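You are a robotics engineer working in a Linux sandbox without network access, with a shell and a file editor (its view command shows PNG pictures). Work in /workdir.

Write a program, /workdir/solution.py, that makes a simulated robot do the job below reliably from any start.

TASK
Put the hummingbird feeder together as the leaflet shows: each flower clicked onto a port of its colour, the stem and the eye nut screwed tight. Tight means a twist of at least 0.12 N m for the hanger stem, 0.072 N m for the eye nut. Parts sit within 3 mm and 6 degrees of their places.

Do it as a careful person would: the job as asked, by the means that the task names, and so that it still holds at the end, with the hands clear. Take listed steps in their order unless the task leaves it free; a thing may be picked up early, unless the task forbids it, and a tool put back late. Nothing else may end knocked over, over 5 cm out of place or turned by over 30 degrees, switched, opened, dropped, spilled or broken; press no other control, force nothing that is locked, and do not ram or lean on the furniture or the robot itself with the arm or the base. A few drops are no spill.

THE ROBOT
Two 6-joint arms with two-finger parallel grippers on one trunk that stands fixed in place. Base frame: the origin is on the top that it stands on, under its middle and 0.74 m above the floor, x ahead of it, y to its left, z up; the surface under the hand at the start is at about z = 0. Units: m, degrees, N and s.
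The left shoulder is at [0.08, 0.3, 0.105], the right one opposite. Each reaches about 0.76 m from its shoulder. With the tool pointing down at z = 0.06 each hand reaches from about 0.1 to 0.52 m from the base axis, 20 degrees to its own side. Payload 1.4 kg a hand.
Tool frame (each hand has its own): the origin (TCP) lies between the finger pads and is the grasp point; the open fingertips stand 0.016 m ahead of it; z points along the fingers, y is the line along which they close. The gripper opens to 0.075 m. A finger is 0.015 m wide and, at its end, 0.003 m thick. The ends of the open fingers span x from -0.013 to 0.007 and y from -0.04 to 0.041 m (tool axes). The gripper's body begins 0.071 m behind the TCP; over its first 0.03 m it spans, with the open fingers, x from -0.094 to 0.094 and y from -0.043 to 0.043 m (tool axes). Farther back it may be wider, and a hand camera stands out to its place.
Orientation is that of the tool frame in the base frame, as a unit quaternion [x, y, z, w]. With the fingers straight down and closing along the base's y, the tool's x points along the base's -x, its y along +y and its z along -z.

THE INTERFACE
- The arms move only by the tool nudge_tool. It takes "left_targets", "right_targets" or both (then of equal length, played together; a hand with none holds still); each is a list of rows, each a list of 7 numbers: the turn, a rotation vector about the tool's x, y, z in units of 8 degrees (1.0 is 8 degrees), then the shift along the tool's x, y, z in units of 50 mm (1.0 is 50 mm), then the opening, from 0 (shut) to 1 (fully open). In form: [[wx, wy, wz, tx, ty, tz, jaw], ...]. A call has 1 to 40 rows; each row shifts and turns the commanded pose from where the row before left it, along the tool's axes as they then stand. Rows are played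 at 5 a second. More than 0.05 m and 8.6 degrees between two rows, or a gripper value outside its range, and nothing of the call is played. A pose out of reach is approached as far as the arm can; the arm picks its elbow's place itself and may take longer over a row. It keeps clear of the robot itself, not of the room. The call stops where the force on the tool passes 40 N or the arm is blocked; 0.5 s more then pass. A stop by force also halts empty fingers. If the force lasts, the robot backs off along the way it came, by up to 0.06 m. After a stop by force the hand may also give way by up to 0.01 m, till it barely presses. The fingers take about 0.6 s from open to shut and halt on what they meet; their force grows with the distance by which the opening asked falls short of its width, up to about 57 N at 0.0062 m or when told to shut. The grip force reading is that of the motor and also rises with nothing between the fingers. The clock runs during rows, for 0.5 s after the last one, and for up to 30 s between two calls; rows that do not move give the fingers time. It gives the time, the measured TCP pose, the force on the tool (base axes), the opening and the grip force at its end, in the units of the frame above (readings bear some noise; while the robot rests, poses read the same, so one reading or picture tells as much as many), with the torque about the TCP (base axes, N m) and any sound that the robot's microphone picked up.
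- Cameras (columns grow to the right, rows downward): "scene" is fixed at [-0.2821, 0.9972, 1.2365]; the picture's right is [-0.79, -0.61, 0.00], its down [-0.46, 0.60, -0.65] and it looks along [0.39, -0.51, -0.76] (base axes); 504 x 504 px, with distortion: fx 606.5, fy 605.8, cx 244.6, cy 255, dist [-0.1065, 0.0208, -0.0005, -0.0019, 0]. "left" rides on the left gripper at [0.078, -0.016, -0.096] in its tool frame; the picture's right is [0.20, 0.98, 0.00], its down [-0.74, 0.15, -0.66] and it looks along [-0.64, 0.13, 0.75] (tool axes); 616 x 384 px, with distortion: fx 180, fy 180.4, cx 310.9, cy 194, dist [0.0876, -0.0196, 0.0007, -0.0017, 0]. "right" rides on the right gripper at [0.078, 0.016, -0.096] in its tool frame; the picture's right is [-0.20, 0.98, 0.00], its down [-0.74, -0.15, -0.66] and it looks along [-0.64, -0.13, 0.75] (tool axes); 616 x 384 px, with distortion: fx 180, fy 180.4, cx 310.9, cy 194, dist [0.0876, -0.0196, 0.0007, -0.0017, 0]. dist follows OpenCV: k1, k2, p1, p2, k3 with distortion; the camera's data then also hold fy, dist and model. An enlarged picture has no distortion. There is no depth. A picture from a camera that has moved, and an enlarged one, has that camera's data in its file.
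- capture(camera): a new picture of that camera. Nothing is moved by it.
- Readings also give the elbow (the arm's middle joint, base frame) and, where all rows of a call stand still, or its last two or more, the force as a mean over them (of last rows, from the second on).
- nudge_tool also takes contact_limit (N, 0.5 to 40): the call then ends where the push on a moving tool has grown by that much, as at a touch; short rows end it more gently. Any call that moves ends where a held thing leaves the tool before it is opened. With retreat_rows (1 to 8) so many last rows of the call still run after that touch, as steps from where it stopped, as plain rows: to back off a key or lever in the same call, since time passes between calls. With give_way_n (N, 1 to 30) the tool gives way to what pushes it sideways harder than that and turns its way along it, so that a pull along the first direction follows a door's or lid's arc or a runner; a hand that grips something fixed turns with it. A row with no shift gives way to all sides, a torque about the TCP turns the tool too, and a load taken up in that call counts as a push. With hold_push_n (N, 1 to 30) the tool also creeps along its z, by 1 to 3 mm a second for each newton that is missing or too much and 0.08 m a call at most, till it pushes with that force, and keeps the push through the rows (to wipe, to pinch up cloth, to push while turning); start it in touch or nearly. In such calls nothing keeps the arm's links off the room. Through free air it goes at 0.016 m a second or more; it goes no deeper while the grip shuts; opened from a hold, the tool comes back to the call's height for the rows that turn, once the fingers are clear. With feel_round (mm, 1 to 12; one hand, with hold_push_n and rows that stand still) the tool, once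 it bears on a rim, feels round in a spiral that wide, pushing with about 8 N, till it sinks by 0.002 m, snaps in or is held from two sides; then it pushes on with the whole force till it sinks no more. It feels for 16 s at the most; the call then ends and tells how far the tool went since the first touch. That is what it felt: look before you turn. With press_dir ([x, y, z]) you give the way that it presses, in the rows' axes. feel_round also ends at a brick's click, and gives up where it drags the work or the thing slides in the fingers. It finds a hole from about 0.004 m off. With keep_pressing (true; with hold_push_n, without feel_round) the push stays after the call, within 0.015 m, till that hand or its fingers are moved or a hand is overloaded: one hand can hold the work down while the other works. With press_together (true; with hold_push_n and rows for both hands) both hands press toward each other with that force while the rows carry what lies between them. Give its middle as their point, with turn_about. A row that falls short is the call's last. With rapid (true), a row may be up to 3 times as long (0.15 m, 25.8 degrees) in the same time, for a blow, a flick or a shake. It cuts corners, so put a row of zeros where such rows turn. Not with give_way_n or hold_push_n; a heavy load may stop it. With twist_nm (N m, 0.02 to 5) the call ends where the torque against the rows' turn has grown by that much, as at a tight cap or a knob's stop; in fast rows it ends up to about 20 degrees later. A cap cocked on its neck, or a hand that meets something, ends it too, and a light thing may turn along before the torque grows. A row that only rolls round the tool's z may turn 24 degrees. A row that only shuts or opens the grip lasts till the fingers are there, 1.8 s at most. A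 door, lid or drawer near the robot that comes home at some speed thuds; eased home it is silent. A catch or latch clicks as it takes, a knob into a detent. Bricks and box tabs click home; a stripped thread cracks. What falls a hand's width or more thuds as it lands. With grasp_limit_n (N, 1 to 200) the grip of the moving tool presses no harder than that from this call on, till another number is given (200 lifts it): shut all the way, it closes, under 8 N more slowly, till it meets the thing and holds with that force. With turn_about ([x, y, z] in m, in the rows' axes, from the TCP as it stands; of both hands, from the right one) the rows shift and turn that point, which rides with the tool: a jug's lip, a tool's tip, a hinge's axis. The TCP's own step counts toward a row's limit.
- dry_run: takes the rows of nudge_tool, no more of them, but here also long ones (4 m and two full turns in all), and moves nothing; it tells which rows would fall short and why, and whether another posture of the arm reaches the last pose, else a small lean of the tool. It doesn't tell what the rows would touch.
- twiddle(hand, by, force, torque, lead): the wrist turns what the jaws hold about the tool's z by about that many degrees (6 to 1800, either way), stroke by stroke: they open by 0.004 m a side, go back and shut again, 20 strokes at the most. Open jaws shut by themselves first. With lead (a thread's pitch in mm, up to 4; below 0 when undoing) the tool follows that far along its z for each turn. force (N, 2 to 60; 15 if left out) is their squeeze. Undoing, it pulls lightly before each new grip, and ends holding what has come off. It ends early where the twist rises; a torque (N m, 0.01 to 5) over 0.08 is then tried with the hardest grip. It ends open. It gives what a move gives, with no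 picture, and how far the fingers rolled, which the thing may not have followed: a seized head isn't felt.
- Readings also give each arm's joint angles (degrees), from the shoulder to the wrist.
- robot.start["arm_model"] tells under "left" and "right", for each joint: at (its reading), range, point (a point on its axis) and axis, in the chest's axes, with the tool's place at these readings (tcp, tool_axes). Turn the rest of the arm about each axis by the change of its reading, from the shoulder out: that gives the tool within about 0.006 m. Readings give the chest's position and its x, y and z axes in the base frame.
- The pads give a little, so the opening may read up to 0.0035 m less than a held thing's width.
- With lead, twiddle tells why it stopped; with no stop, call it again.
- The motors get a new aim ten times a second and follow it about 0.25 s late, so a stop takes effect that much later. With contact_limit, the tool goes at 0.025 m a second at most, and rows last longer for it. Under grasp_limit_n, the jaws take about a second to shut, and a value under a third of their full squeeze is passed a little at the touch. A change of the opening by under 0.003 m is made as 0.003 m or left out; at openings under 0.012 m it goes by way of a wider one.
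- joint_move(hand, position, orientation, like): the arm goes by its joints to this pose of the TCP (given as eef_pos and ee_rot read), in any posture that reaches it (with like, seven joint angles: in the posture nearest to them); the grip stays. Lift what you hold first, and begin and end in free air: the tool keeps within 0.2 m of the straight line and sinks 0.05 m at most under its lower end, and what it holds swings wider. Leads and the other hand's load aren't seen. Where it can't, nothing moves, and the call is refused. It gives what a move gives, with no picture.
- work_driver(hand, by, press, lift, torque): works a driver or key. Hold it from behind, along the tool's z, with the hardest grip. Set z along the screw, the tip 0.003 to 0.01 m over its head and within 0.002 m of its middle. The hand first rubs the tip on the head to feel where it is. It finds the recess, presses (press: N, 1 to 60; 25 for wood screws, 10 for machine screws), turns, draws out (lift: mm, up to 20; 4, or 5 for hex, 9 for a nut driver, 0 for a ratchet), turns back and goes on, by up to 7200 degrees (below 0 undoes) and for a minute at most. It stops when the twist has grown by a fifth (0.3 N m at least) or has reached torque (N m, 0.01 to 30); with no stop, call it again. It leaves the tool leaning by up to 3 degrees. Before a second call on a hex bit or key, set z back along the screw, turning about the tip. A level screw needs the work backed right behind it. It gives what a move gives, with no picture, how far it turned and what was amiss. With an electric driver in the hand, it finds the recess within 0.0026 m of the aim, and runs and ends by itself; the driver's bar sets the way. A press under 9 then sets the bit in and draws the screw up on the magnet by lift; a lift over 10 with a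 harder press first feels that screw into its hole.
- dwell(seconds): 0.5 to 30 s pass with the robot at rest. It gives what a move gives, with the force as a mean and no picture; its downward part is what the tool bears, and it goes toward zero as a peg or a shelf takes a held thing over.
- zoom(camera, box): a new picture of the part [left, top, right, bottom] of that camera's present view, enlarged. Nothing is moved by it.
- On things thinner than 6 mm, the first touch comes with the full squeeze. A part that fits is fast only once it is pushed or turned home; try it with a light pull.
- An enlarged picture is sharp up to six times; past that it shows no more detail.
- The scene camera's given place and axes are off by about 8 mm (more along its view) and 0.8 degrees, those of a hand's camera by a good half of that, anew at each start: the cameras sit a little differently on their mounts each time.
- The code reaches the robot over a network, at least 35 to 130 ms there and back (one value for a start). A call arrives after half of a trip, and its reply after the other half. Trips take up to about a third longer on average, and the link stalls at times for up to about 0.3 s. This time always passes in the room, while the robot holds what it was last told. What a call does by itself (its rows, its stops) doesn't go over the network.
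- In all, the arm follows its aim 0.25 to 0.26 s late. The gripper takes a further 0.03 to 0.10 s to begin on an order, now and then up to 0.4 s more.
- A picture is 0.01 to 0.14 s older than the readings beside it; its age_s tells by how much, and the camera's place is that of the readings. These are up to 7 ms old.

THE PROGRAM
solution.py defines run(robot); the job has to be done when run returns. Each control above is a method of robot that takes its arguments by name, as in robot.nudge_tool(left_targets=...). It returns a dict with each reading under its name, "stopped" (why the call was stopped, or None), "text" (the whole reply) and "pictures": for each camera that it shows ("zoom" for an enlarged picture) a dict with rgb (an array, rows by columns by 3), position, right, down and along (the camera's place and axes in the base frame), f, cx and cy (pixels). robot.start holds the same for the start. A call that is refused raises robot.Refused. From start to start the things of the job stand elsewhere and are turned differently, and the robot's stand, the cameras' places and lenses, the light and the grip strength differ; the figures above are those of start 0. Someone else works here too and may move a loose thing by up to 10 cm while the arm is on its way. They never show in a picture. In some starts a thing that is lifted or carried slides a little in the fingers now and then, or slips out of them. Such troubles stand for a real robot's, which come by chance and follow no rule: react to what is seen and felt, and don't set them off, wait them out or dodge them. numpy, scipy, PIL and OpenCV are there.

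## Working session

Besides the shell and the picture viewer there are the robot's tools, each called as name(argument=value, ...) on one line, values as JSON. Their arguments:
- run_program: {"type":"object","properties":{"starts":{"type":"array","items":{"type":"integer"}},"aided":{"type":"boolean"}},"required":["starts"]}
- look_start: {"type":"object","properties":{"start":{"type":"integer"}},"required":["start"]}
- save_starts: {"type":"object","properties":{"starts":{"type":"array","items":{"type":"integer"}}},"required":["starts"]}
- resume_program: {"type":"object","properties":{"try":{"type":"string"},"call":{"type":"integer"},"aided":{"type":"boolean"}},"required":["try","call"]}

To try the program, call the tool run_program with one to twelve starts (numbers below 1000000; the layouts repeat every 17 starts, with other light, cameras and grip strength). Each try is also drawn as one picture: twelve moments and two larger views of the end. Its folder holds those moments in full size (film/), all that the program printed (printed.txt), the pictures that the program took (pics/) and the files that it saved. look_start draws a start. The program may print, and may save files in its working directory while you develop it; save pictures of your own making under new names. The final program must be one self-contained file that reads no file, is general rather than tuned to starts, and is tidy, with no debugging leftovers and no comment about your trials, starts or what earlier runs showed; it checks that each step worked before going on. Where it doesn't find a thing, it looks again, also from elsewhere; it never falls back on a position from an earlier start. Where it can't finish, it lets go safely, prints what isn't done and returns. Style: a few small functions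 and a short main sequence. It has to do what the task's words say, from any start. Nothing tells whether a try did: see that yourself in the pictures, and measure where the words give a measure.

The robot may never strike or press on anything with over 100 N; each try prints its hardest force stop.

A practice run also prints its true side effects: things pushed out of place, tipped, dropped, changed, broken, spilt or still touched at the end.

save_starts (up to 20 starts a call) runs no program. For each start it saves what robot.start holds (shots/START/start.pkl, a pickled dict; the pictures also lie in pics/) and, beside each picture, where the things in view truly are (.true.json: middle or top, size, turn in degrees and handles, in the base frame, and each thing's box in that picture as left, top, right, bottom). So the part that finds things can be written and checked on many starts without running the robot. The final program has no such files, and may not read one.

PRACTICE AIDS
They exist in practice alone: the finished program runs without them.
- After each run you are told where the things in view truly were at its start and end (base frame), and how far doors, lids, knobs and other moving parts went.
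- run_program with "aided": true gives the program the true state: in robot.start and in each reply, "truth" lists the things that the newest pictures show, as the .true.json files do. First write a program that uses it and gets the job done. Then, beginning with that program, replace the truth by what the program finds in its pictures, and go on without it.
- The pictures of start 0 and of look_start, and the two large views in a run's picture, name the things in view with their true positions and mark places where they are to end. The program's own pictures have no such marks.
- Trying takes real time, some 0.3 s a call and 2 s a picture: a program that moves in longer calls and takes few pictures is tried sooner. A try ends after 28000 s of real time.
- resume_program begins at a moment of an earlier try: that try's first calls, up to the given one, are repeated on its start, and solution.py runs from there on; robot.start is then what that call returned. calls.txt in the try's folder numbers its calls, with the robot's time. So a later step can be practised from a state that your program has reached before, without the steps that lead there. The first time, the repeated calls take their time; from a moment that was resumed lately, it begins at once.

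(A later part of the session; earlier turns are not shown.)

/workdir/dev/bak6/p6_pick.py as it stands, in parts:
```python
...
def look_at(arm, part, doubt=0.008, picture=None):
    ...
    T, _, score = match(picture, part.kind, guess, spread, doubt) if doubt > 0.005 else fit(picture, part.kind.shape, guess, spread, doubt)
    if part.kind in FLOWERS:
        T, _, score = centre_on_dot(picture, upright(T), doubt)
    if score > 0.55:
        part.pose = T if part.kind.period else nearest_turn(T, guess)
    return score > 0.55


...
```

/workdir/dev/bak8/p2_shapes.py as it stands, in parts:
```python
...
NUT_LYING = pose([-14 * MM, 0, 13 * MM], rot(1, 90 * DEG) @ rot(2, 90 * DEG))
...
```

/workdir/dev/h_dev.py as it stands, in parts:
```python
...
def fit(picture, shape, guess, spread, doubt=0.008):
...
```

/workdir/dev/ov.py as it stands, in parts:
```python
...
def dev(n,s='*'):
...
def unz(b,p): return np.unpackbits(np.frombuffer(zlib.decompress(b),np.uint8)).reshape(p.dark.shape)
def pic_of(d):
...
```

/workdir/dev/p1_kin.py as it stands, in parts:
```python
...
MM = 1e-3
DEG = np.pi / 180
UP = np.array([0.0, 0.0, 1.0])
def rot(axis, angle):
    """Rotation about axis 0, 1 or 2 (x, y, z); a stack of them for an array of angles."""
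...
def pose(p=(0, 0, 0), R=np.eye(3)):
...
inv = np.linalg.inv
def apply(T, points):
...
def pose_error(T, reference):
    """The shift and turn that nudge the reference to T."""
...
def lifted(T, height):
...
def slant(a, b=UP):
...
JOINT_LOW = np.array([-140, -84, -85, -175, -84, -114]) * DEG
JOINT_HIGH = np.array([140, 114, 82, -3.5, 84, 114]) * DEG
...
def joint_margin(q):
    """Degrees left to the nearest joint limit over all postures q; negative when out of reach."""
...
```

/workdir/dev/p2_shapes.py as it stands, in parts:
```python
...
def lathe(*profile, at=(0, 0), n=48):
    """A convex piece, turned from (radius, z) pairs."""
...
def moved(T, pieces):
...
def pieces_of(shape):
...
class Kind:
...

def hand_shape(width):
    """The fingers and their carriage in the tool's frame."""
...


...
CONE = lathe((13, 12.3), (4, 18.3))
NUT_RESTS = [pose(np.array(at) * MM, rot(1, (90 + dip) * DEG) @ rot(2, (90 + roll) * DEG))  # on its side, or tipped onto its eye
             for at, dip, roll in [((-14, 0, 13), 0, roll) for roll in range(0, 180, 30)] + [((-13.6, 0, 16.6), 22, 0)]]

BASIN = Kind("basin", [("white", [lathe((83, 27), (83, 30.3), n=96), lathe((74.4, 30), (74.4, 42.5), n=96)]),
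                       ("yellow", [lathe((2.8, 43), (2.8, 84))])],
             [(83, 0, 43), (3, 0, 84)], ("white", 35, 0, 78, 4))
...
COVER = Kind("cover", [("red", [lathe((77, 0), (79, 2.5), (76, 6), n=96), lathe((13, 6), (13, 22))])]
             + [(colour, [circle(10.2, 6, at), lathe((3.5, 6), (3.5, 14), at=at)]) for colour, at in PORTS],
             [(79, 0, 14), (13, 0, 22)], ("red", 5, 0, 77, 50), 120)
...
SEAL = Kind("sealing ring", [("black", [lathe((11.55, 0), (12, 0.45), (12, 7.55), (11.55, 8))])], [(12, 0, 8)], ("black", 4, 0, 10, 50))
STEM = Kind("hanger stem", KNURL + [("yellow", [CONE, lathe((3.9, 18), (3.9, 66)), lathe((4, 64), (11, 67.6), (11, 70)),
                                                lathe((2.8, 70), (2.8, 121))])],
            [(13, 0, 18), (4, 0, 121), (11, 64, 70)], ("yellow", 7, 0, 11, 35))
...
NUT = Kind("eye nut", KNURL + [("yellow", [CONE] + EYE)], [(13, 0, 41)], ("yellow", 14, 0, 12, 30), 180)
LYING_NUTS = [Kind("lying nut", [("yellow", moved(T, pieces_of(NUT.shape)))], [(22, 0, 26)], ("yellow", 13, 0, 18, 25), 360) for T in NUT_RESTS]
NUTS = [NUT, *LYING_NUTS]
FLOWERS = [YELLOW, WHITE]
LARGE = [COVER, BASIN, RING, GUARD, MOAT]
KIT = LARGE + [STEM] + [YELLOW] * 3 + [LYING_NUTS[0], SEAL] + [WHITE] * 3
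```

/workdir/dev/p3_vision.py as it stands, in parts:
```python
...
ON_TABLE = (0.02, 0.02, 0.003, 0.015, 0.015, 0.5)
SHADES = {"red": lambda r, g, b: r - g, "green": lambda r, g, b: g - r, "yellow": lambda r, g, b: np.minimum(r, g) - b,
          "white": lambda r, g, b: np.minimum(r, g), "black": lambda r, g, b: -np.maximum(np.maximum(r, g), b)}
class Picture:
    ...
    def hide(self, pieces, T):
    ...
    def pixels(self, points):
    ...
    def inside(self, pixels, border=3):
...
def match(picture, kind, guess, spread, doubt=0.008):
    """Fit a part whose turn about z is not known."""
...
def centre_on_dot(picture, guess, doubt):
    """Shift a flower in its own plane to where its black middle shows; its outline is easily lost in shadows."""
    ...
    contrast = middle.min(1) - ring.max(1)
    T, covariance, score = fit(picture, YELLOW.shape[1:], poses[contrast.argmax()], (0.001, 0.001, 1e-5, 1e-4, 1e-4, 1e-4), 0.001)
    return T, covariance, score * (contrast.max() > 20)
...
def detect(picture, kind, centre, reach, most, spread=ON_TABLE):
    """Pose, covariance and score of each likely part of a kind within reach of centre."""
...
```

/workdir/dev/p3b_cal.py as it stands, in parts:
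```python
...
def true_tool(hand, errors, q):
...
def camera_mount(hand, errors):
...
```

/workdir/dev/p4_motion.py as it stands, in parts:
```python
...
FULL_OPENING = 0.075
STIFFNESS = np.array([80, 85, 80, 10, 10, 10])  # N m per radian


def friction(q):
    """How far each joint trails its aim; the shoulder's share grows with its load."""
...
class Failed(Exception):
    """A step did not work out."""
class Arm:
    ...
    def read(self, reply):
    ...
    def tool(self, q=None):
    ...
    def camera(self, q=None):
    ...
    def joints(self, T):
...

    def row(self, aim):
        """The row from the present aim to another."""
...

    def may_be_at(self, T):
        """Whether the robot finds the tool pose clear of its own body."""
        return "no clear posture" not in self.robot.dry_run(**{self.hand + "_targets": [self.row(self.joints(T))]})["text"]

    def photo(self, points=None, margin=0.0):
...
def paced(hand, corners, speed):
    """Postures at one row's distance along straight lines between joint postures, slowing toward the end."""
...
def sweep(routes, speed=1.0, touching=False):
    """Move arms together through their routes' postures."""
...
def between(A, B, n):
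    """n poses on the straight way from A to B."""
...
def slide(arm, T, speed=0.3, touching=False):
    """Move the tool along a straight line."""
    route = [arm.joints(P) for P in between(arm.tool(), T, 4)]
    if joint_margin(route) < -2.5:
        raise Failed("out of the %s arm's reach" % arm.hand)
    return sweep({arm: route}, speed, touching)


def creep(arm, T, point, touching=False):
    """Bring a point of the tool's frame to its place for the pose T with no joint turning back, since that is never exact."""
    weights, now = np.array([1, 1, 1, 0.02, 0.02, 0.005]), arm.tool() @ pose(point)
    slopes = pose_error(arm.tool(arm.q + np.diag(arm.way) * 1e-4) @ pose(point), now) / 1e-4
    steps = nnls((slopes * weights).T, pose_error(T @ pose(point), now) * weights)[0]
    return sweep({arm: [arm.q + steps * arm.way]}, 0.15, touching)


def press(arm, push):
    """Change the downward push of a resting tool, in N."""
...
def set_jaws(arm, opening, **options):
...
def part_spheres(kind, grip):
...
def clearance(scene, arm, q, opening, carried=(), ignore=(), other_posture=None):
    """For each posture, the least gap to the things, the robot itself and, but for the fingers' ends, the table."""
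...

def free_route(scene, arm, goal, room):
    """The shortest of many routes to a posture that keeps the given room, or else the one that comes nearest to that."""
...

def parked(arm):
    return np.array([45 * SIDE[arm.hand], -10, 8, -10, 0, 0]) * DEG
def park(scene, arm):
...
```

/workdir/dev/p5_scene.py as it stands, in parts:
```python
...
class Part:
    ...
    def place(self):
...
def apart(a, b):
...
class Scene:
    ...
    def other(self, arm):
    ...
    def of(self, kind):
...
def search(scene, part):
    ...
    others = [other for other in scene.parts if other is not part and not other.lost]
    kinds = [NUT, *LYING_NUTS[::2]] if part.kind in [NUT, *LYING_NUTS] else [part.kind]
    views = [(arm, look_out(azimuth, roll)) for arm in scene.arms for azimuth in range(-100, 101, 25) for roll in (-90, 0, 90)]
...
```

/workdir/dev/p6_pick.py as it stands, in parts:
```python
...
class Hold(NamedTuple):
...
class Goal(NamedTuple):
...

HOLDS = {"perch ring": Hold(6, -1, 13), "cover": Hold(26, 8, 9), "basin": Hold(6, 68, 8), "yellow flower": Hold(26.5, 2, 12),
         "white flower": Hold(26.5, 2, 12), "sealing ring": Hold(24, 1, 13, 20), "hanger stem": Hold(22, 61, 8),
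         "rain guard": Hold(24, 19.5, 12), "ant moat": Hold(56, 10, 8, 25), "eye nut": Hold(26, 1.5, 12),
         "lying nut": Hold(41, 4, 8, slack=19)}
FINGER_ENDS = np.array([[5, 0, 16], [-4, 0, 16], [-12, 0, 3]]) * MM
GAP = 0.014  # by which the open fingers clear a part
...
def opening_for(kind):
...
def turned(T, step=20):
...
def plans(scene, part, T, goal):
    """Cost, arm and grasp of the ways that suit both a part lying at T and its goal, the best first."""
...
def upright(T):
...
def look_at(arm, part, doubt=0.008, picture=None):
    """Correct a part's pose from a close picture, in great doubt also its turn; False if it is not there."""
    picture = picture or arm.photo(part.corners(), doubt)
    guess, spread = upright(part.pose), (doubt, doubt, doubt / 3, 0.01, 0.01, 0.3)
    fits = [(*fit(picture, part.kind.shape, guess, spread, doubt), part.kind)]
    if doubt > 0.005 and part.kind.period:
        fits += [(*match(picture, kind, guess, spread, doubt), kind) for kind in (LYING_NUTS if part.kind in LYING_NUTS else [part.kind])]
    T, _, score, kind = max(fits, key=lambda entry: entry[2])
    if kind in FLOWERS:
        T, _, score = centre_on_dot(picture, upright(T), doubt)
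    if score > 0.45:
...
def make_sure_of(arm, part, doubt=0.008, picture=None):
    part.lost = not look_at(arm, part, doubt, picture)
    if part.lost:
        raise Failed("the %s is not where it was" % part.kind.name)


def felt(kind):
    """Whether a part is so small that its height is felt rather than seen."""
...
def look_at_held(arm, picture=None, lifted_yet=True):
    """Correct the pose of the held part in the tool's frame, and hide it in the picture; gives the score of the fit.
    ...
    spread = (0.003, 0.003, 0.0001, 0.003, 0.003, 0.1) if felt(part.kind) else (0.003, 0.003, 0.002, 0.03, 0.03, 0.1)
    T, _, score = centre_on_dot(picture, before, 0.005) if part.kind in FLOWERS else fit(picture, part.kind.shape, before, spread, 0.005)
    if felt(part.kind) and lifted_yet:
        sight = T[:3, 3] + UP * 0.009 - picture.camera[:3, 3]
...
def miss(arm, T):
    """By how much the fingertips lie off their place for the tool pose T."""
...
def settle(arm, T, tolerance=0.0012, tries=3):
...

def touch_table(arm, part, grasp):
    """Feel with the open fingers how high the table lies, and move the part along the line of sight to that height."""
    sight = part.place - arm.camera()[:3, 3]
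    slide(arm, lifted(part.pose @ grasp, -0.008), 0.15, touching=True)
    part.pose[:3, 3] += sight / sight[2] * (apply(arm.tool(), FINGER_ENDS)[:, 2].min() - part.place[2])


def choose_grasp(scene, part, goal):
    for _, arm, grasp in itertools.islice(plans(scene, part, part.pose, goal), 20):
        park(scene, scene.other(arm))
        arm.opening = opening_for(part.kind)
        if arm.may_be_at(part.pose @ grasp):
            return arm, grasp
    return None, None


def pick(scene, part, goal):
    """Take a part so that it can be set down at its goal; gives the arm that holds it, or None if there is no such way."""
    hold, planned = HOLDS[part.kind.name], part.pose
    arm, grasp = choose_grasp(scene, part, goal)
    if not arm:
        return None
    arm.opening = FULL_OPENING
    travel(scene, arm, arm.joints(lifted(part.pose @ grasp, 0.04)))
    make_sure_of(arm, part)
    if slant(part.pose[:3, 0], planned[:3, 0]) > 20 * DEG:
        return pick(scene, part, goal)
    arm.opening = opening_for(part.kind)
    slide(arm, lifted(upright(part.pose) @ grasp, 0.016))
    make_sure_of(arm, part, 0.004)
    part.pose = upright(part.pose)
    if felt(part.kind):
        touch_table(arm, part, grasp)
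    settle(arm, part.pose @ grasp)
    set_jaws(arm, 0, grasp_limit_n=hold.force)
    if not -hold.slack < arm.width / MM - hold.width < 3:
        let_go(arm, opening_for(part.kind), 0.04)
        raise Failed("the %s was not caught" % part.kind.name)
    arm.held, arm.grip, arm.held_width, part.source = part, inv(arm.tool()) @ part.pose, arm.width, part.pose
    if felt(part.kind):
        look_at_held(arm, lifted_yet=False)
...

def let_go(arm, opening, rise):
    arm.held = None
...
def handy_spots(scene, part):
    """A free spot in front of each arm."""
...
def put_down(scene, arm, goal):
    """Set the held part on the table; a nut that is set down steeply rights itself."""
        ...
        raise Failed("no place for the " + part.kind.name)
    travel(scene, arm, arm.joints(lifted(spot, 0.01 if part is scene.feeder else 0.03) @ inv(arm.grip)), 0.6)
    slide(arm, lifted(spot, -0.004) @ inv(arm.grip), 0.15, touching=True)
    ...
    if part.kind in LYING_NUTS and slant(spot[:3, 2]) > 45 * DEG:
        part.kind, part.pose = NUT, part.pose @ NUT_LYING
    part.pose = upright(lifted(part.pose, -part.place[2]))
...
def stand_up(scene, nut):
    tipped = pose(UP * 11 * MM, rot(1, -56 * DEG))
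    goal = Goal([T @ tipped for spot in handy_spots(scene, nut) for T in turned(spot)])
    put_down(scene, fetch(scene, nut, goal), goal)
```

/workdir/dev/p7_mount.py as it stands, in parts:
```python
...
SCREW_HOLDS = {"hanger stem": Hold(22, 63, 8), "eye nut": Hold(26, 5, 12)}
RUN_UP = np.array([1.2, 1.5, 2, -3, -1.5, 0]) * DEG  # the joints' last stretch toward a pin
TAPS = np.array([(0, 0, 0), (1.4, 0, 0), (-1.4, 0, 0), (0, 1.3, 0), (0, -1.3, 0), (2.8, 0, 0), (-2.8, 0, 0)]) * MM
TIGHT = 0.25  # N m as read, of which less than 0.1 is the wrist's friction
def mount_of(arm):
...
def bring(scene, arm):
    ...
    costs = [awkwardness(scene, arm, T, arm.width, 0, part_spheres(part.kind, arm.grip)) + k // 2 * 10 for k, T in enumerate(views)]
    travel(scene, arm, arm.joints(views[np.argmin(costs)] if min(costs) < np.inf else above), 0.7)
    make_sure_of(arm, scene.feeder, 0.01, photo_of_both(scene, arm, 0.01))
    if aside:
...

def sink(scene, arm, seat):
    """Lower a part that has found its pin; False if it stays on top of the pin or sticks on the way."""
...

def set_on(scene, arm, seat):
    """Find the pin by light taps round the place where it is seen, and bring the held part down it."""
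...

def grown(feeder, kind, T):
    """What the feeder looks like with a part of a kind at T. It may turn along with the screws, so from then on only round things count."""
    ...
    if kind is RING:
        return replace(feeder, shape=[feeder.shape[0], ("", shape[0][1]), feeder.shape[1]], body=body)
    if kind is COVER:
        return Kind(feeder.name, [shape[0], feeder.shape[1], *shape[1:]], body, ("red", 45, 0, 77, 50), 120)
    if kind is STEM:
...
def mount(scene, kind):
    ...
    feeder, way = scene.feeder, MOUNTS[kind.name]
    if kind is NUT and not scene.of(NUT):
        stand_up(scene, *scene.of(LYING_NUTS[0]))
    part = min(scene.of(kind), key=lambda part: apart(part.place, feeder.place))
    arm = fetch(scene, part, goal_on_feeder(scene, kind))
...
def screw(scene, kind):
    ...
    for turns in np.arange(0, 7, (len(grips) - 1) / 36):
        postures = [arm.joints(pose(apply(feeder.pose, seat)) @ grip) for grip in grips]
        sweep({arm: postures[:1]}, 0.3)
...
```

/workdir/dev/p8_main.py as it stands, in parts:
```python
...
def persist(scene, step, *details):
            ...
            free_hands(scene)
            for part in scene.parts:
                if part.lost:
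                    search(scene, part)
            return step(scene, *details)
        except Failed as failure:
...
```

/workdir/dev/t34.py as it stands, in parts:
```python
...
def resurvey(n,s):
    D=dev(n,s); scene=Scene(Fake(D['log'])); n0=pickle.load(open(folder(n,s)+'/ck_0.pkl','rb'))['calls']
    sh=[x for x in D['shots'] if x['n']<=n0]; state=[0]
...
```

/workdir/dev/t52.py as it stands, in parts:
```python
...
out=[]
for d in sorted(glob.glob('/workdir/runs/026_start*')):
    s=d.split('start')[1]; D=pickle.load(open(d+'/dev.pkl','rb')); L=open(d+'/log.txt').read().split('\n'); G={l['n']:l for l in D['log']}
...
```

```bash
cd /workdir/dev; cat > t64.py <<'EOF'
from ov import *
np.set_printoptions(precision=1,suppress=True,linewidth=220)
old=replace(STEM,shape=[("yellow",[lathe((11.9, 0), (13, 1.1), (13, 12.5), (4, 18.3))]+STEM.shape[1][1][1:])])
for d in sorted(glob.glob('/workdir/runs/026_start*')):
    s=d.split('start')[1]; D=dev(26,s); st=pickle.load(open(d+'/ck_0.pkl','rb')); P=[p for p in st['parts'] if p['kind']=='hanger stem'][0]['pose']
    E={a['hand']:a['errors'] for a in st['arms']}; pics=[]
    for x in D['shots']:
        if x['n']<=st['calls'] and x['f']<250:
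            p=pic_of(x); p.camera=true_tool(p.hand,E[p.hand],p.q)@camera_mount(p.hand,E[p.hand]); p.hide(hand_shape(.075),true_tool(p.hand,E[p.hand],p.q)); pics.append(p)
    views=sorted((p for p in pics if p.inside(p.pixels(P[:3,3]))),key=lambda p:apart(p.camera[:3,3],P[:3,3]))[:9]
    for k in (old,STEM):
        print(s,'old' if k is old else 'new',[int(100*max([e[2] for e in detect(p,k,P[:3,3],.012,1)],default=0)) for p in views],end='  ')
    print()
EOF
python3 t64.py
cat > t65.py <<'EOF'
from ov import *
np.set_printoptions(precision=1,suppress=True,linewidth=220)
for r in (25,26):
  for d in sorted(glob.glob('/workdir/runs/%03d_start*'%r)):
    s=d.split('start')[1]; D=dev(r,s)
    for x in D['shots']:
        F=[f for f in x['fits'] if f[0] in('eye nut','lying nut') and f[5][0]==.008]
        if not F: continue
        f=F[-1]; p=pic_of(x); p.screen=unz(f[8],p); G=upright(f[2] if f[3]>.45 else f[4]); G[2,3]=0
        sp=(.008,.008,.008/3,.01,.01,.3); t=time.time()
        R=[match(p,k,G,sp,.008) for k in NUTS]
        print(r,s,x['n'],f[0],'%.2f'%f[3],'|',*['%d'%(100*e[2]) for e in R],'<<<' if (np.argmax([e[2] for e in R])==0)!=(f[0]=='eye nut') else '', 'TIP' if np.argmax([e[2] for e in R])==7 else '')
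EOF
python3 t65.py
```

```text
36 old [93, 100, 99, 96, 81, 0, 0, 80, 0]  36 new [94, 84, 90, 86, 84, 0, 0, 80, 0]  
51 old [96, 95, 89, 98, 93, 90, 98, 73, 71]  51 new [92, 88, 86, 97, 94, 77, 98, 80, 0]  
52 old [98, 97, 98, 98, 63, 0, 87, 0, 0]  52 new [91, 84, 86, 94, 75, 0, 88, 80, 0]  
54 old [0, 91, 95, 93, 98, 91, 96, 98, 97]  54 new [0, 94, 97, 94, 98, 95, 98, 98, 95]  
55 old [98, 98, 100, 84, 84, 96, 83, 0, 84]  55 new [90, 80, 87, 78, 83, 97, 76, 0, 82]  
56 old [94, 96, 87, 92, 72, 0, 0, 0, 0]  56 new [87, 88, 86, 92, 0, 0, 0, 0, 0]  
57 old [97, 100, 98, 100, 0, 92, 88, 0, 0]  57 new [89, 87, 88, 95, 0, 73, 88, 0, 0]  
59 old [94, 72, 0, 97, 70, 0, 0, 0, 0]  59 new [95, 65, 0, 95, 0, 0, 0, 0, 0]  
62 old [100, 86, 93, 96, 0, 0, 73, 0, 0]  62 new [100, 89, 88, 93, 0, 0, 0, 0, 0]  
64 old [98, 97, 94, 92, 96, 75, 94, 0, 87]  64 new [98, 81, 84, 88, 95, 81, 97, 0, 91]  
65 old [100, 88, 87, 73, 0, 0, 0, 0]  65 new [90, 84, 83, 0, 0, 0, 0, 0]  
66 old [97, 96, 96, 98, 100, 0, 0, 94, 0]  66 new [97, 96, 90, 99, 100, 0, 0, 0, 0]  
25 35 71 lying nut 0.73 | 25 70 65 63 39 53 45 57  
25 35 75 lying nut 0.28 | 36 98 54 64 54 40 54 55  
25 35 81 lying nut 0.99 | 33 97 48 48 41 40 49 83  
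25 35 94 eye nut 0.73 | 60 39 32 23 12 22 23 28  
25 35 97 eye nut 1.00 | 100 24 31 59 56 57 59 53  
25 35 112 eye nut 1.00 | 99 37 38 59 60 66 26 63  
25 36 38 lying nut 0.98 | 43 98 68 16 33 38 64 41  
25 36 49 eye nut 0.93 | 95 41 35 53 35 50 44 46  
25 36 52 eye nut 0.71 | 80 27 30 65 35 63 26 62  
25 36 55 eye nut 0.74 | 79 28 27 64 67 69 21 53  
25 36 68 eye nut 0.74 | 77 32 33 64 65 67 27 64  
25 41 71 lying nut 0.99 | 30 97 57 27 30 36 31 48  
25 41 82 eye nut 0.62 | 83 25 16 23 10 13 11 24  
25 41 85 eye nut 1.00 | 98 42 32 44 34 51 23 50  
25 41 88 eye nut 0.99 | 98 31 34 24 38 54 30 53  
25 41 101 eye nut 1.00 | 99 27 25 24 37 34 32 52  
25 42 38 lying nut 0.99 | 38 99 30 36 37 46 62 70  
25 42 51 lying nut 0.42 | 58 38 31 98 52 59 25 65  
25 42 64 lying nut 0.39 | 47 32 54 98 45 53 51 23  
25 42 117 lying nut 0.39 | 46 35 55 98 30 52 53 27  
25 42 126 eye nut 0.20 | 22 18 17 26 16 19 19 32 <<< TIP
25 42 137 lying nut 0.38 | 36 32 53 98 34 45 42 32  
25 42 148 lying nut 0.38 | 47 27 51 98 47 52 53 27  
25 45 38 lying nut 0.99 | 43 100 63 49 27 29 66 51  
25 45 51 lying nut 0.71 | 39 72 26 26 26 27 82 41  
25 45 54 lying nut 0.77 | 39 75 56 43 34 36 76 35  
25 45 65 eye nut 0.96 | 96 29 38 52 33 52 42 44  
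25 45 68 eye nut 0.99 | 98 28 27 45 39 37 25 55  
25 45 83 eye nut 0.98 | 96 26 26 47 39 40 26 53  
25 47 38 lying nut 0.96 | 32 95 34 30 44 35 33 42  
25 47 51 eye nut 0.51 | 61 29 29 21 20 22 24 32  
25 47 54 eye nut 0.96 | 97 48 47 21 43 19 38 47  
25 47 57 eye nut 0.98 | 96 47 41 29 46 38 46 25  
25 47 72 eye nut 0.98 | 94 49 50 34 41 27 37 22  
25 48 38 lying nut 0.99 | 40 98 58 45 30 29 63 38  
25 48 50 lying nut 0.77 | 45 79 46 39 36 34 65 35  
25 48 53 lying nut 0.87 | 39 85 64 34 30 32 65 42  
25 48 64 eye nut 0.71 | 63 16 22 40 22 30 21 18  
25 48 67 eye nut 1.00 | 98 36 60 40 39 20 15 59  
25 48 82 eye nut 0.99 | 98 41 59 45 34 22 20 41  
25 50 38 lying nut 0.97 | 32 98 52 28 32 35 57 78  
25 50 51 eye nut 1.00 | 86 15 10 21 15 12 20 34  
25 50 54 eye nut 0.99 | 100 28 31 31 37 56 60 66  
25 50 69 eye nut 0.99 | 99 39 28 31 54 50 56 49  
26 36 553 lying nut 0.64 | 45 98 67 16 34 38 41 20  
26 36 566 eye nut 0.96 | 96 38 37 54 38 50 27 48  
26 36 569 eye nut 0.99 | 98 34 25 44 37 40 52 54  
26 51 630 lying nut 0.57 | 33 91 60 25 25 54 55 45  
26 51 641 lying nut 0.48 | 31 73 71 59 29 18 63 60  
26 51 644 lying nut 0.50 | 37 88 72 38 40 39 50 41  
26 51 657 eye nut 0.97 | 96 22 28 54 41 32 16 53  
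26 51 660 eye nut 0.99 | 96 29 28 36 32 36 52 55  
26 52 606 lying nut 0.53 | 27 58 52 52 35 43 72 66  
26 52 619 eye nut 0.52 | 98 20 18 26 17 23 29 30  
26 52 622 eye nut 0.97 | 98 43 28 36 33 56 22 50  
26 52 625 eye nut 1.00 | 99 35 28 26 34 51 32 50  
26 54 863 lying nut 0.55 | 29 91 65 42 28 30 57 51  
26 54 874 eye nut 0.96 | 97 52 23 42 38 45 24 33  
26 54 877 eye nut 0.99 | 97 27 29 42 37 43 34 51  
26 56 649 lying nut 0.64 | 32 99 61 65 24 24 55 61  
26 56 661 lying nut 0.86 | 31 82 72 62 60 68 90 100  TIP
26 56 664 lying nut 0.24 | 41 47 35 23 27 28 37 100  TIP
26 56 671 eye nut 0.33 | 32 40 40 43 46 34 22 49 <<< TIP
26 56 680 eye nut 0.34 | 30 22 15 33 47 34 29 80 <<< TIP
26 56 689 lying nut 0.38 | 65 41 31 38 44 37 34 99  TIP
26 56 698 eye nut 0.43 | 34 27 26 41 38 22 32 66 <<< TIP
26 56 705 eye nut 0.37 | 35 27 17 14 20 23 24 96 <<< TIP
26 59 590 lying nut 0.28 | 15 96 30 27 60 17 28 39  
26 59 603 lying nut 0.62 | 22 80 38 28 59 58 63 32  
26 59 606 lying nut 0.69 | 44 99 72 42 34 33 70 46  
26 59 617 eye nut 0.96 | 95 24 28 24 34 30 31 28  
26 59 620 eye nut 0.99 | 99 32 29 27 32 48 30 58  
26 64 508 lying nut 0.62 | 39 94 54 63 37 62 67 71  
26 64 521 eye nut 0.47 | 54 39 24 11 12 15 29 37  
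26 64 524 eye nut 0.97 | 98 45 33 43 36 39 48 49  
26 66 536 lying nut 0.71 | 33 71 85 44 25 35 69 78  
26 66 548 lying nut 0.82 | 36 88 97 50 27 37 80 58  
26 66 551 lying nut 0.69 | 44 79 60 45 33 32 69 43  
26 66 563 eye nut 0.96 | 95 25 42 48 32 44 43 45  
26 66 566 eye nut 0.99 | 99 33 32 40 34 36 52 56  
```

```bash
cd /workdir/dev; python3 - <<'EOF'
import glob,re,numpy as np
num=lambda t:[float(v) for v in re.findall(r'-?\d+\.?\d*',t)]
import pickle
R=[]
for d in sorted(glob.glob('/workdir/runs/02[56]_start*')):
    G={l['n']:l for l in pickle.load(open(d+'/dev.pkl','rb'))['log']}; z=None
    for l in open(d+'/log.txt'):
        x=l.split('] ',1)[-1]
        if x.startswith('look'): z=num(x)[2]
        if x.startswith('felt'):
            g=G.get(int(l[1:].split()[0]))
            if not g: continue
            h='left' if 'left_targets' in g['args'] else 'right'; R.append((num(x)[2],z,g['r'][h+'_contact_force'][2],int(d.split('start')[1]),g['n']))
R=np.array(R); print(len(R),'felt z',np.percentile(R[:,0],[0,2,10,50,90,95,98,100]),'\nF',np.percentile(R[:,2],[0,2,10,25,50,90,100]))
np.set_printoptions(suppress=True,precision=1)
print(R[np.argsort(R[:,0])][[0,1,2,3,-9,-8,-7,-6,-5,-4,-3,-2,-1]])
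EOF
```

```text
89 felt z [-0.4   -0.248 -0.     1.2    3.52   5.02  25.276 34.1  ] 
F [-0.1    1.436  4.14   5.9    7.2   11.88  14.   ]
[[ -0.4   2.3   8.4  51.  255. ]
 [ -0.4   0.5   9.7  51.  365. ]
 [ -0.2  -0.1  13.2  59.  623. ]
 [ -0.1   0.1  13.6  51.  663. ]
 [  3.6   5.4   8.9  55.  165. ]
 [  4.3   4.6   1.9  59.  189. ]
 [  4.5   5.    5.4  54.  206. ]
 [  4.6   3.3   9.7  51.  196. ]
 [  5.3   6.6   7.6  55.  265. ]
 [  7.5   8.4   0.6  54.  278. ]
 [ 22.9   4.8   1.9  36.  260. ]
 [ 32.8   2.7   1.8  65.  440. ]
 [ 34.1   3.8   2.5  65.  557. ]]
```

```bash
cd /workdir/dev; python3 - <<'EOF'
def sub(f,a,b,n=1):
    s=open(f).read(); assert s.count(a)==n,(f,a,s.count(a)); open(f,'w').write(s.replace(a,b))
sub('p2_shapes.py','''NUT_RESTS = [pose(np.array(at) * MM, rot(1, (90 + dip) * DEG) @ rot(2, (90 + roll) * DEG))  # on its side, or tipped onto its eye
             for at, dip, roll in [((-14, 0, 13), 0, roll) for roll in range(0, 180, 30)] + [((-13.6, 0, 16.6), 22, 0)]]
''','')
sub('p2_shapes.py','''LYING_NUTS = [Kind("lying nut", [("yellow", moved(T, pieces_of(NUT.shape)))], [(22, 0, 26)], ("yellow", 13, 0, 18, 25), 360) for T in NUT_RESTS]
NUTS = [NUT, *LYING_NUTS]
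''','''LYING_NUTS = dict([lying_nut("lying nut", (-14, 0, 13), 0, roll) for roll in range(0, 180, 30)] + [lying_nut("tipped nut", (-13.6, 0, 16.6), 22, 0)])
NUTS = [NUT, *LYING_NUTS]
''')
sub('p2_shapes.py','''def hand_shape(width):''','''def lying_nut(name, at, dip, roll):
    """The nut on its side as a kind of its own, and the pose of the upright nut in it."""
    T = pose(np.array(at) * MM, rot(1, (90 + dip) * DEG) @ rot(2, (90 + roll) * DEG))
    return Kind(name, [("yellow", moved(T, pieces_of(NUT.shape)))], [(22, 0, 26)], ("yellow", 13, 0, 18, 25), 360), T


def hand_shape(width):''')
sub('p2_shapes.py','[LYING_NUTS[0], SEAL]','[NUTS[1], SEAL]')
sub('p5_scene.py','kinds = [NUT, *LYING_NUTS[::2]] if part.kind in [NUT, *LYING_NUTS] else [part.kind]','kinds = [NUT, *NUTS[1::2]] if part.kind in NUTS else [part.kind]')

# motion
sub('p4_motion.py','''    def may_be_at(self, T):
        """Whether the robot finds the tool pose clear of its own body."""
        return "no clear posture" not in self.robot.dry_run(**{self.hand + "_targets": [self.row(self.joints(T))]})["text"]
''','''    def may_go(self, postures, further=(), opening=None):
        """Whether the robot finds the postures, and further ones with another opening, clear of itself."""
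        twin = copy.copy(self)
        rows = twin.rows(postures, 0)
        twin.opening = opening
        return "would meet" not in self.robot.dry_run(**{self.hand + "_targets": rows + twin.rows(further, 0)})["text"]
''')
sub('p4_motion.py','''def creep(arm, T, point, touching=False):
    """Bring a point of the tool's frame to its place for the pose T with no joint turning back, since that is never exact."""
    weights, now = np.array([1, 1, 1, 0.02, 0.02, 0.005]), arm.tool() @ pose(point)
    slopes = pose_error(arm.tool(arm.q + np.diag(arm.way) * 1e-4) @ pose(point), now) / 1e-4
    steps = nnls((slopes * weights).T, pose_error(T @ pose(point), now) * weights)[0]
    return sweep({arm: [arm.q + steps * arm.way]}, 0.15, touching)
''','''def creep(arm, T, point, touching=False):
    """Bring a point of the tool's frame to its place for the pose T with no joint turning back, since that is never exact."""
    weights, now = np.array([1, 1, 1, 0.02, 0.02, 0.005]), arm.tool() @ pose(point)
    slopes = pose_error(arm.tool(arm.q + np.diag(ONWARD) * 1e-4) @ pose(point), now) / 1e-4
    steps = nnls((slopes * weights).T, pose_error(T @ pose(point), now) * weights)[0]
    return sweep({arm: [arm.q + steps * ONWARD]}, 0.15, touching)
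''')
sub('p4_motion.py','''STIFFNESS = np.array([80, 85, 80, 10, 10, 10])  # N m per radian
''','''STIFFNESS = np.array([80, 85, 80, 10, 10, 10])  # N m per radian
RUN_UP = np.array([1.2, 1.5, 2, -3, -1.5, 1]) * DEG  # the joints' last stretch toward a pin
ONWARD = np.sign(RUN_UP)
''')
sub('p7_mount.py','''RUN_UP = np.array([1.2, 1.5, 2, -3, -1.5, 0]) * DEG  # the joints' last stretch toward a pin
''','')
s=open('p4_motion.py').read()
a=s.index('def free_route'); b=s.index('def parked')
s=s[:a]+'''def routes(scene, arm, goal, room):
    """Routes to a posture: first the shortest that keep the given room, then those that come near to that."""
    carried = part_spheres(arm.held.kind, arm.grip) if arm.held else ()
    ends, tight = clearance(scene, arm, [arm.q, goal], arm.opening, carried), []
    for size in np.linspace(0, 1, 150):
        rise = size * (np.array([0, -25, -12, 10, 0, 0]) + scene.random.normal(size=(2, 6)) * (12, 15, 15, 20, 8, 30)) * DEG
        share = np.sort(scene.random.random(2) * 2 - 0.5).clip(0, 1)[:, None]
        route = [*np.clip(arm.q + (goal - arm.q) * share + rise, JOINT_LOW, JOINT_HIGH), goal]
        path = paced(arm.hand, [arm.q, *route], 0.4)
        tips = arm.tool(path)[:, :3, 3]
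        wanted = np.min([ends[k] - 0.002 + 0.25 * np.linalg.norm(tips - arm.tool(q)[:3, 3], axis=1) for k, q in enumerate((arm.q, goal))], axis=0)
        shortfall = (np.minimum(wanted, room) - clearance(scene, arm, path, arm.opening, carried)).max(initial=0)
        if shortfall <= 0:
            yield route
        elif shortfall < room - 0.01:
            tight.append((shortfall, route))
    yield from (route for _, route in sorted(tight, key=first))


def sketch(arm, route):
    """A route as no more postures than one dry run takes."""
    path = paced(arm.hand, [arm.q, *route], 1)
    return path[::-1 - len(path) // 30][::-1]


def free_route(scene, arm, goal, room=0.025):
    """The first route that the robot allows; failing that, the first of all."""
    options = []
    for route in itertools.islice(routes(scene, arm, goal, room), 0, 30, 3):
        options.append(route)
        if arm.may_go(sketch(arm, route)):
            return route
    if not options:
        raise Failed("no free way for the %s arm" % arm.hand)
    return options[0]


def travel(scene, arm, goal, speed=1.0):
    """Go to a posture round whatever is in the way, more widely if the robot holds the arm up."""
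    for room in (0.025, 0.04, 0.055):
        sweep({arm: free_route(scene, arm, goal, room)}, speed)
        if abs(arm.q - goal).max() < 5 * DEG:
            return
    raise Failed("the %s arm is held up" % arm.hand)


'''+s[b:]
open('p4_motion.py','w').write(s)

# picking
sub('p6_pick.py','''         "lying nut": Hold(41, 4, 8, slack=19)}
FINGER_ENDS = np.array([[5, 0, 16], [-4, 0, 16], [-12, 0, 3]]) * MM''','''         "lying nut": Hold(41, 4, 8, slack=19), "tipped nut": Hold(41, 4, 8, slack=19)}
FINGER_ENDS = np.array([[7, 0, 15], [-4, 0, 15], [-12, 0, 3]]) * MM''')
sub('p6_pick.py','"perch ring": Hold(6, -1, 13), "cover": Hold(26, 8, 9)','"perch ring": Hold(6, 0, 13), "cover": Hold(26, 9, 9)')
sub('p6_pick.py','''    guess, spread = upright(part.pose), (doubt, doubt, doubt / 3, 0.01, 0.01, 0.3)
    fits = [(*fit(picture, part.kind.shape, guess, spread, doubt), part.kind)]
    if doubt > 0.005 and part.kind.period:
        fits += [(*match(picture, kind, guess, spread, doubt), kind) for kind in (LYING_NUTS if part.kind in LYING_NUTS else [part.kind])]
''','''    guess, spread = upright(part.pose), (doubt, doubt, doubt / 3, 0.01, 0.01, 0.3)
    if doubt > 0.005:
        guess[2, 3] = np.clip(guess[2, 3], -0.003, 0.003)
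    fits = [(*fit(picture, part.kind.shape, guess, spread, doubt), part.kind)]
    if doubt > 0.005 and part.kind.period:
        fits += [(*match(picture, kind, guess, spread, doubt), kind) for kind in (NUTS if part.kind in NUTS else [part.kind])]
''')
sub('p6_pick.py','''    T, _, score = centre_on_dot(picture, before, 0.005) if part.kind in FLOWERS else fit(picture, part.kind.shape, before, spread, 0.005)
''','''    if part.kind in FLOWERS:
        T, _, score = centre_on_dot(picture, before, 0.005)
    else:
        near, far = (fit(picture, part.kind.shape, before, spread, doubt) for doubt in (0.002, 0.005))
        T, _, score = far if far[2] > near[2] + 0.1 else near
''')
s=open('p6_pick.py').read()
a=s.index('def touch_table'); b=s.index('def let_go')
s=s[:a]+'''def touch_table(arm, part, grasp):
    """Feel with the open fingers how high the table lies, and move the part along the line of sight to that height."""
    sight = part.place - arm.camera()[:3, 3]
    for depth in (0.008, 0.013, 0.018):
        if slide(arm, lifted(part.pose @ grasp, -depth), 0.15, touching=True)[arm.hand + "_contact_force"][2] > 4.5:
            break
    height = apply(arm.tool(), FINGER_ENDS)[:, 2].min()
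    if height > 0.01:
        give_up(arm, part, "is in the way of the fingers")
    part.pose[:3, 3] += sight / sight[2] * (height - part.place[2])


def give_up(arm, part, trouble):
    let_go(arm, opening_for(part.kind), 0.04)
    raise Failed("the %s %s" % (part.kind.name, trouble))


def choose_grasp(scene, part, goal):
    """The best arm and grasp for which the robot allows the way to the part, with some play at its end."""
    play_at_end = np.r_[np.eye(6)[:3], -np.eye(6)[:3]] * max(0.3, 1.2 - 0.3 * scene.setbacks) * DEG
    for _, arm, grasp in itertools.islice(plans(scene, part, part.pose, goal), 40):
        park(scene, scene.other(arm))
        arm.opening = FULL_OPENING
        above, near, there = (arm.joints(lifted(part.pose @ grasp, height)) for height in (0.04, 0.016, -0.004))
        for route in itertools.islice(routes(scene, arm, above, 0.025), 0, 12, 6):
            if joint_margin(there) > -2 and arm.may_go(sketch(arm, route), [near, *there + play_at_end], opening_for(part.kind)):
                return arm, grasp, route
    return None


def reach_for(scene, part, goal):
    """Bring the open fingers just over a part; gives the arm and the grasp, or None if none suits the goal."""
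    name, planned, choice = part.kind.name, part.pose, choose_grasp(scene, part, goal)
    if not choice:
        return None
    arm, grasp, route = choice
    sweep({arm: route})
    if abs(arm.q - route[-1]).max() > 5 * DEG:
        raise Failed("the %s arm is held up" % arm.hand)
    make_sure_of(arm, part)
    if part.kind.name != name:
        raise Failed("the %s is a %s" % (name, part.kind.name))
    if slant(part.pose[:3, 0], planned[:3, 0]) > 20 * DEG:
        return reach_for(scene, part, goal)
    arm.opening = opening_for(part.kind)
    settle(arm, lifted(upright(part.pose) @ grasp, 0.016), 0.003, 2)
    make_sure_of(arm, part, 0.004)
    part.pose = upright(part.pose)
    if apart(miss(arm, part.pose @ grasp), (0, 0)) > 0.003:
        slide(arm, lifted(part.pose @ grasp, 0.016))
    return arm, grasp


def pick(scene, part, goal):
    """Take a part so that it can be set down at its goal; gives the arm that holds it, or None if there is no such way."""
    hold, choice = HOLDS[part.kind.name], reach_for(scene, part, goal)
    if not choice:
        return None
    arm, grasp = choice
    if felt(part.kind):
        touch_table(arm, part, grasp)
    settle(arm, part.pose @ grasp)
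    set_jaws(arm, 0, grasp_limit_n=hold.force)
    if not -hold.slack < arm.width / MM - hold.width < 3:
        give_up(arm, part, "was not caught")
    arm.held, arm.grip, arm.held_width, part.source = part, inv(arm.tool()) @ part.pose, arm.width, part.pose
    if felt(part.kind):
        look_at_held(arm, lifted_yet=False)
    slide(arm, lifted(arm.tool(), 0.01 if part is scene.feeder else 0.03))
    if part is not scene.feeder:
        look_at_held(arm)
    return arm


'''+s[b:]
open('p6_pick.py','w').write(s)
sub('p6_pick.py','part.kind, part.pose = NUT, part.pose @ NUT_LYING','part.kind, part.pose = NUT, part.pose @ LYING_NUTS[part.kind]')
sub('p6_pick.py','''    tipped = pose(UP * 11 * MM, rot(1, -56 * DEG))
    goal = Goal([T @ tipped for spot in handy_spots(scene, nut) for T in turned(spot)])
    put_down(scene, fetch(scene, nut, goal), goal)
''','''    height, angle = {"lying nut": (11, 56), "tipped nut": (16, 74)}[nut.kind.name]
    goal = Goal([T @ pose(UP * height * MM, rot(1, -angle * DEG)) for spot in handy_spots(scene, nut) for T in turned(spot)])
    put_down(scene, fetch(scene, nut, goal), goal)
''')
EOF
grep -n "LYING_NUTS" p*.py h_dev.py xt.py
```

```text
p2_shapes.py:87:LYING_NUTS = dict([lying_nut("lying nut", (-14, 0, 13), 0, roll) for roll in range(0, 180, 30)] + [lying_nut("tipped nut", (-13.6, 0, 16.6), 22, 0)])
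p2_shapes.py:88:NUTS = [NUT, *LYING_NUTS]
p6_pick.py:39:    elif kind in LYING_NUTS:
p6_pick.py:248:    if part.kind in LYING_NUTS and slant(spot[:3, 2]) > 45 * DEG:
p6_pick.py:249:        part.kind, part.pose = NUT, part.pose @ LYING_NUTS[part.kind]
p6_pick.py:257:    spots = [T for spot in handy_spots(scene, part) for T in turned(spot, 30 if part.kind in LYING_NUTS else 360)]
p7_mount.py:152:        stand_up(scene, *scene.of(LYING_NUTS[0]))
h_dev.py:34:        name = next((k.name for k in list(globals().values())+LYING_NUTS if isinstance(k, Kind) and k.shape[0][1] is shape[0][1]), shape[0][0])
h_dev.py:41:    st = dict(leaflet=scene.leaflet, parts=[{**vars(p), 'kind': p.kind.name if K.get(p.kind.name) is p.kind else next((i for i,k in enumerate(LYING_NUTS) if k is p.kind),tuple(vars(p.kind).values()))} for p in parts], calls=DEV['calls'], feeder=ref(scene.feeder),
h_dev.py:49:        p = Part(None, None); vars(p).update(d); p.kind = kinds()[d['kind']] if isinstance(d['kind'], str) else LYING_NUTS[d['kind']] if isinstance(d['kind'], int) else Kind(*d['kind']); scene.parts.append(p)
```

```bash
cd /workdir/dev; python3 - <<'EOF'
def sub(f,a,b,n=1):
    s=open(f).read(); assert s.count(a)==n,(f,a,s.count(a)); open(f,'w').write(s.replace(a,b))
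sub('p6_pick.py','''    part.lost = not look_at(arm, part, doubt, picture)
    if part.lost:
        raise Failed("the %s is not where it was" % part.kind.name)
''','''    name = part.kind.name
    part.lost = not look_at(arm, part, doubt, picture)
    if part.lost or part.kind.name != name:
        raise Failed("the %s is not as it was left" % name)
''')
sub('p6_pick.py','''    name, planned, choice = part.kind.name, part.pose, choose_grasp(scene, part, goal)''','''    planned, choice = part.pose, choose_grasp(scene, part, goal)''')
sub('p6_pick.py','''    if part.kind.name != name:
        raise Failed("the %s is a %s" % (name, part.kind.name))
    if slant''','''    if slant''')
sub('p4_motion.py','''    def row(self, aim):''','''    def reach(self, T):
        q = self.joints(T)
        if joint_margin(q) < -2.5:
            raise Failed("out of the %s arm's reach" % self.hand)
        return q

    def row(self, aim):''')
sub('p4_motion.py','''    route = [arm.joints(P) for P in between(arm.tool(), T, 4)]
    if joint_margin(route) < -2.5:
        raise Failed("out of the %s arm's reach" % arm.hand)
    return sweep({arm: route}, speed, touching)''','''    return sweep({arm: [arm.reach(P) for P in between(arm.tool(), T, 4)]}, speed, touching)''')
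sub('p6_pick.py','travel(scene, arm, arm.joints(lifted(spot,','travel(scene, arm, arm.reach(lifted(spot,')
sub('p7_mount.py','travel(scene, arm, arm.joints(views','travel(scene, arm, arm.reach(views')
sub('p7_mount.py','postures = [arm.joints(pose(','postures = [arm.reach(pose(')
s=open('p7_mount.py').read()
a=s.index('    make_sure_of(arm, scene.feeder, 0.01, photo_of_both'); b=s.index('def sink')
s=s[:a]+'''    picture = photo_of_both(scene, arm, 0.01)
    make_sure_of(arm, scene.feeder, 0.01, picture)
    if part.kind is COVER:
        centre_on_pin(scene.feeder, picture)
    if aside:
        slide(arm, over(scene, arm, seat, way.hover - 0.003))
    return seat


def centre_on_pin(feeder, picture):
    """The perch ring has play on the basin, and is all that shows under the cover: note how it lies from the pin."""
    (colour, ring), *basin = feeder.kind.shape
    T = fit(picture, basin, feeder.pose, IN_PLANE, 0.003)[0]
    feeder.kind, feeder.pose = replace(feeder.kind, shape=[(colour, moved(inv(T) @ feeder.pose, ring)), *basin]), T


def align(scene, arm, seat):
    """Come to just over the pin, every joint turning one way only."""
    def short_of_it(share):
        return arm.reach(over(scene, arm, seat, mount_of(arm).entry + 0.002)) - share * RUN_UP

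    for tolerance in (0.0008, 0.001, 0.0013, 0.0016):
        sweep({arm: [short_of_it(1)]}, 0.3)
        sweep({arm: [arm.q + ONWARD * np.maximum(ONWARD * (short_of_it(0.6) - arm.q), 0.25 * DEG)]}, 0.2)
        for share, doubt in ((0.3, 0.004), (0.1, 0.002), (0, None)):
            if doubt:
                make_sure_of(arm, scene.feeder, doubt, photo_of_both(scene, arm, 0.004))
            creep(arm, arm.tool(short_of_it(share)), mouth(arm)[:3, 3])
        if apart(offset(scene, arm, seat), (0, 0)) < tolerance:
            break


def click(scene, arm, seat):
    """Push a flower harder and harder until its snap is heard; False if it stays on top of the port."""
    height = offset(scene, arm, seat)[2]
    for push in (9, 16, 23, 29):
        heard = "snap" in press(arm, push)["text"]
        if heard or height - offset(scene, arm, seat)[2] < 0.0002 * push:
            break
    press(arm, 0)
    if push > 16 and not heard:
        slide(arm, lifted(arm.tool(), 0.02))
        raise Failed("the flower does not click on")
    return heard


'''+s[b:]
a=s.index('def set_on'); b=s.index('def grown')
s=s[:a]+'''def tap(scene, arm, seat):
    """Try to bring the held part down the pin; gives None, or else how far over the pin's top it came to rest."""
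    way, bring_down = mount_of(arm), click if arm.held.kind in FLOWERS else sink
    align(scene, arm, seat)
    creep(arm, over(scene, arm, seat, way.entry - 0.007), mouth(arm)[:3, 3], touching=True)
    height = offset(scene, arm, seat)[2] - way.entry
    if bring_down(scene, arm, seat):
        return None
    slide(arm, lifted(arm.tool(), way.entry + 0.008 - offset(scene, arm, seat)[2]))
    return height


def set_on(scene, arm, seat):
    """Find the pin by light taps round the place where it is seen. The first tells how far along the line of sight it lies."""
    height = tap(scene, arm, seat)
    if height is None:
        return
    sight = apply(scene.feeder.pose @ seat, UP * mount_of(arm).entry) - arm.camera()[:3, 3]
    shift = (scene.feeder.pose @ seat)[:3, :3].T @ sight / sight[2] * np.clip(height, -0.003, 0.003)
    for aside in TAPS[int(apart(shift, (0, 0)) < 0.0007):]:
        if tap(scene, arm, seat @ pose(shift + aside)) is None:
            return
    slide(arm, over(scene, arm, seat, mount_of(arm).hover))
    raise Failed("the %s does not go on" % arm.held.kind.name)


'''+s[b:]
open('p7_mount.py','w').write(s)
sub('p7_mount.py','''        return replace(feeder, shape=[feeder.shape[0], ("", shape[0][1]), feeder.shape[1]], body=body)
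    if kind is COVER:
        return Kind(feeder.name, [shape[0], feeder.shape[1], *shape[1:]], body,''','''        return replace(feeder, shape=[*shape, ("white", [lathe((74.4, 41.1), (74.4, 42.5), n=96)]), feeder.shape[1]], body=body)
    if kind is COVER:
        return Kind(feeder.name, [shape[0], ("", feeder.shape[0][1]), *shape[1:]], body,''')
sub('p7_mount.py','''    if kind is NUT and not scene.of(NUT):
        stand_up(scene, *scene.of(LYING_NUTS[0]))
''','''    for part in scene.parts:
        if kind is NUT and part.kind in LYING_NUTS:
            stand_up(scene, part)
''')
sub('p3_vision.py','''SHADES =''','''IN_PLANE = (0.002, 0.002, 1e-5, 1e-4, 1e-4, 1e-4)
SHADES =''')
sub('p3_vision.py','(0.001, 0.001, 1e-5, 1e-4, 1e-4, 1e-4), 0.001)','IN_PLANE, 0.001)')
EOF
sed -n '/^def grown/,/^def centre_feeder/p' p7_mount.py
```

```text
def grown(feeder, kind, T):
    """What the feeder looks like with a part of a kind at T. It may turn along with the screws, so from then on only round things count."""
    way, shape = MOUNTS[kind.name], [(colour, moved(T, pieces)) for colour, pieces in kind.shape]
    body = feeder.body + [(radius + apart(T[:3, 3], (0, 0)) / MM, bottom + T[2, 3] / MM, top + T[2, 3] / MM) for radius, bottom, top in kind.body]
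    if kind in (COVER, SEAL, GUARD, MOAT):
        shape.append(("yellow", [lathe((2.8, np.vstack(pieces_of(shape))[:, 2].max() / MM), (2.8, way.pin))]))
    if kind is RING:
        return replace(feeder, shape=[*shape, ("white", [lathe((74.4, 41.1), (74.4, 42.5), n=96)]), feeder.shape[1]], body=body)
    if kind is COVER:
        return Kind(feeder.name, [shape[0], ("", feeder.shape[0][1]), *shape[1:]], body, ("red", 45, 0, 77, 50), 120)
    if kind is STEM:
        feeder = replace(feeder, shape=[entry for entry in feeder.shape if apart(entry[1][0].mean(0), (0, 0)) < 0.01], period=0)
    if kind is NUT:
        shape = [("", [lathe((13, way.seat), (13, way.seat + 45))])]
    return replace(feeder, shape=feeder.shape + shape, body=body)


def mount(scene, kind):
    """Put a part of a kind onto the feeder."""
    feeder, way = scene.feeder, MOUNTS[kind.name]
    for part in scene.parts:
        if kind is NUT and part.kind in LYING_NUTS:
            stand_up(scene, part)
    part = min(scene.of(kind), key=lambda part: apart(part.place, feeder.place))
    arm = fetch(scene, part, goal_on_feeder(scene, kind))
    seat = bring(scene, arm)
    set_on(scene, arm, seat)
    T = nearest_turn(lifted(seat, -way.mouth * MM), inv(feeder.pose) @ arm.tool() @ arm.grip)
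    if kind is COVER:
        feeder.pose, T = feeder.pose @ pose(R=T[:3, :3]), pose(T[:3, 3])
    feeder.kind = grown(feeder.kind, kind, T)
    scene.free_ports = [k for k in scene.free_ports if apart(PORTS[k][1] * MM, T[:3, 3]) > 0.01]
    scene.parts.remove(part)
    let_go(arm, opening_for(kind), min(way.hover, 0.04))
    look_at(arm, feeder, 0.005)


def centre_feeder(scene):
```

```bash
cd /workdir/dev; cat > t66.py <<'EOF'
from ov import *
np.set_printoptions(precision=1,suppress=True,linewidth=220)
for d in sorted(glob.glob('/workdir/runs/026_start*')):
    s=d.split('start')[1]; D=dev(26,s); out=[]; prev=BASIN.shape
    for k,step in enumerate(STEPS):
        if not os.path.exists(d+'/ck_%d.pkl'%(k+1)): break
        st=pickle.load(open(d+'/ck_%d.pkl'%(k+1),'rb')); fd=st['parts'][st['feeder']]; shape=fd['kind'][1]
        if step[0] is mount:
            kind=step[1]; x=[x for x in D['shots'] if x['n']<=st['calls']][-1]; p=pic_of(x); way=MOUNTS[kind.name]
            at=np.zeros(3)
            if kind in FLOWERS: at=np.vstack(shape[-1][1]).mean(0)
            G=fd['pose']@pose([at[0],at[1],(way.seat-way.mouth+way.thread)*MM])
            T,_,sc=match(p,kind,G,(.002,.002,.002,.01,.01,.5),.003)
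            out.append('%s %d'%(kind.name[:3],sc*100))
    print(s,*out)
EOF
sed -i 's/^from ov import \*/from ov import *\nimport os/' t66.py; python3 t66.py
```

```text
36 per 84 cov 99 yel 100 yel 100 yel 96 whi 98 whi 100 whi 82 sea 96 han 90 rai 96 ant 100 eye 100
51 per 78 cov 99 yel 100 yel 100 yel 100 whi 100 whi 100 whi 100 sea 98 han 92 rai 98 ant 100 eye 99
52 per 73 cov 93 yel 100 yel 100 yel 99 whi 100 whi 90 whi 85 sea 98 han 87 rai 97 ant 99 eye 98
54 per 84 cov 100 yel 100 yel 100 yel 100 whi 98 whi 98 whi 100 sea 91 han 87 rai 97 ant 99 eye 99
55 per 71 cov 100 yel 98 yel 100 yel 96 whi 98 whi 100 whi 98 sea 96 han 2
56 per 82 cov 98 yel 100 yel 100 yel 100 whi 96 whi 100 whi 85 sea 90 han 87 rai 98 ant 100
57 per 74 cov 99
59 per 76 cov 99 yel 100 yel 100 yel 100 whi 100 whi 100 whi 91 sea 87 han 87 rai 97 ant 99 eye 99
62 per 76
64 per 79 cov 99 yel 100 yel 96 yel 100 whi 100 whi 98 whi 78 sea 99 han 89 rai 96 ant 99 eye 95
65 per 80 cov 93 yel 100 yel 100 yel 100 whi 100 whi 100
66 per 82 cov 99 yel 100 yel 98 yel 100 whi 100 whi 100 whi 100 sea 100 han 95 rai 97 ant 100 eye 99
```

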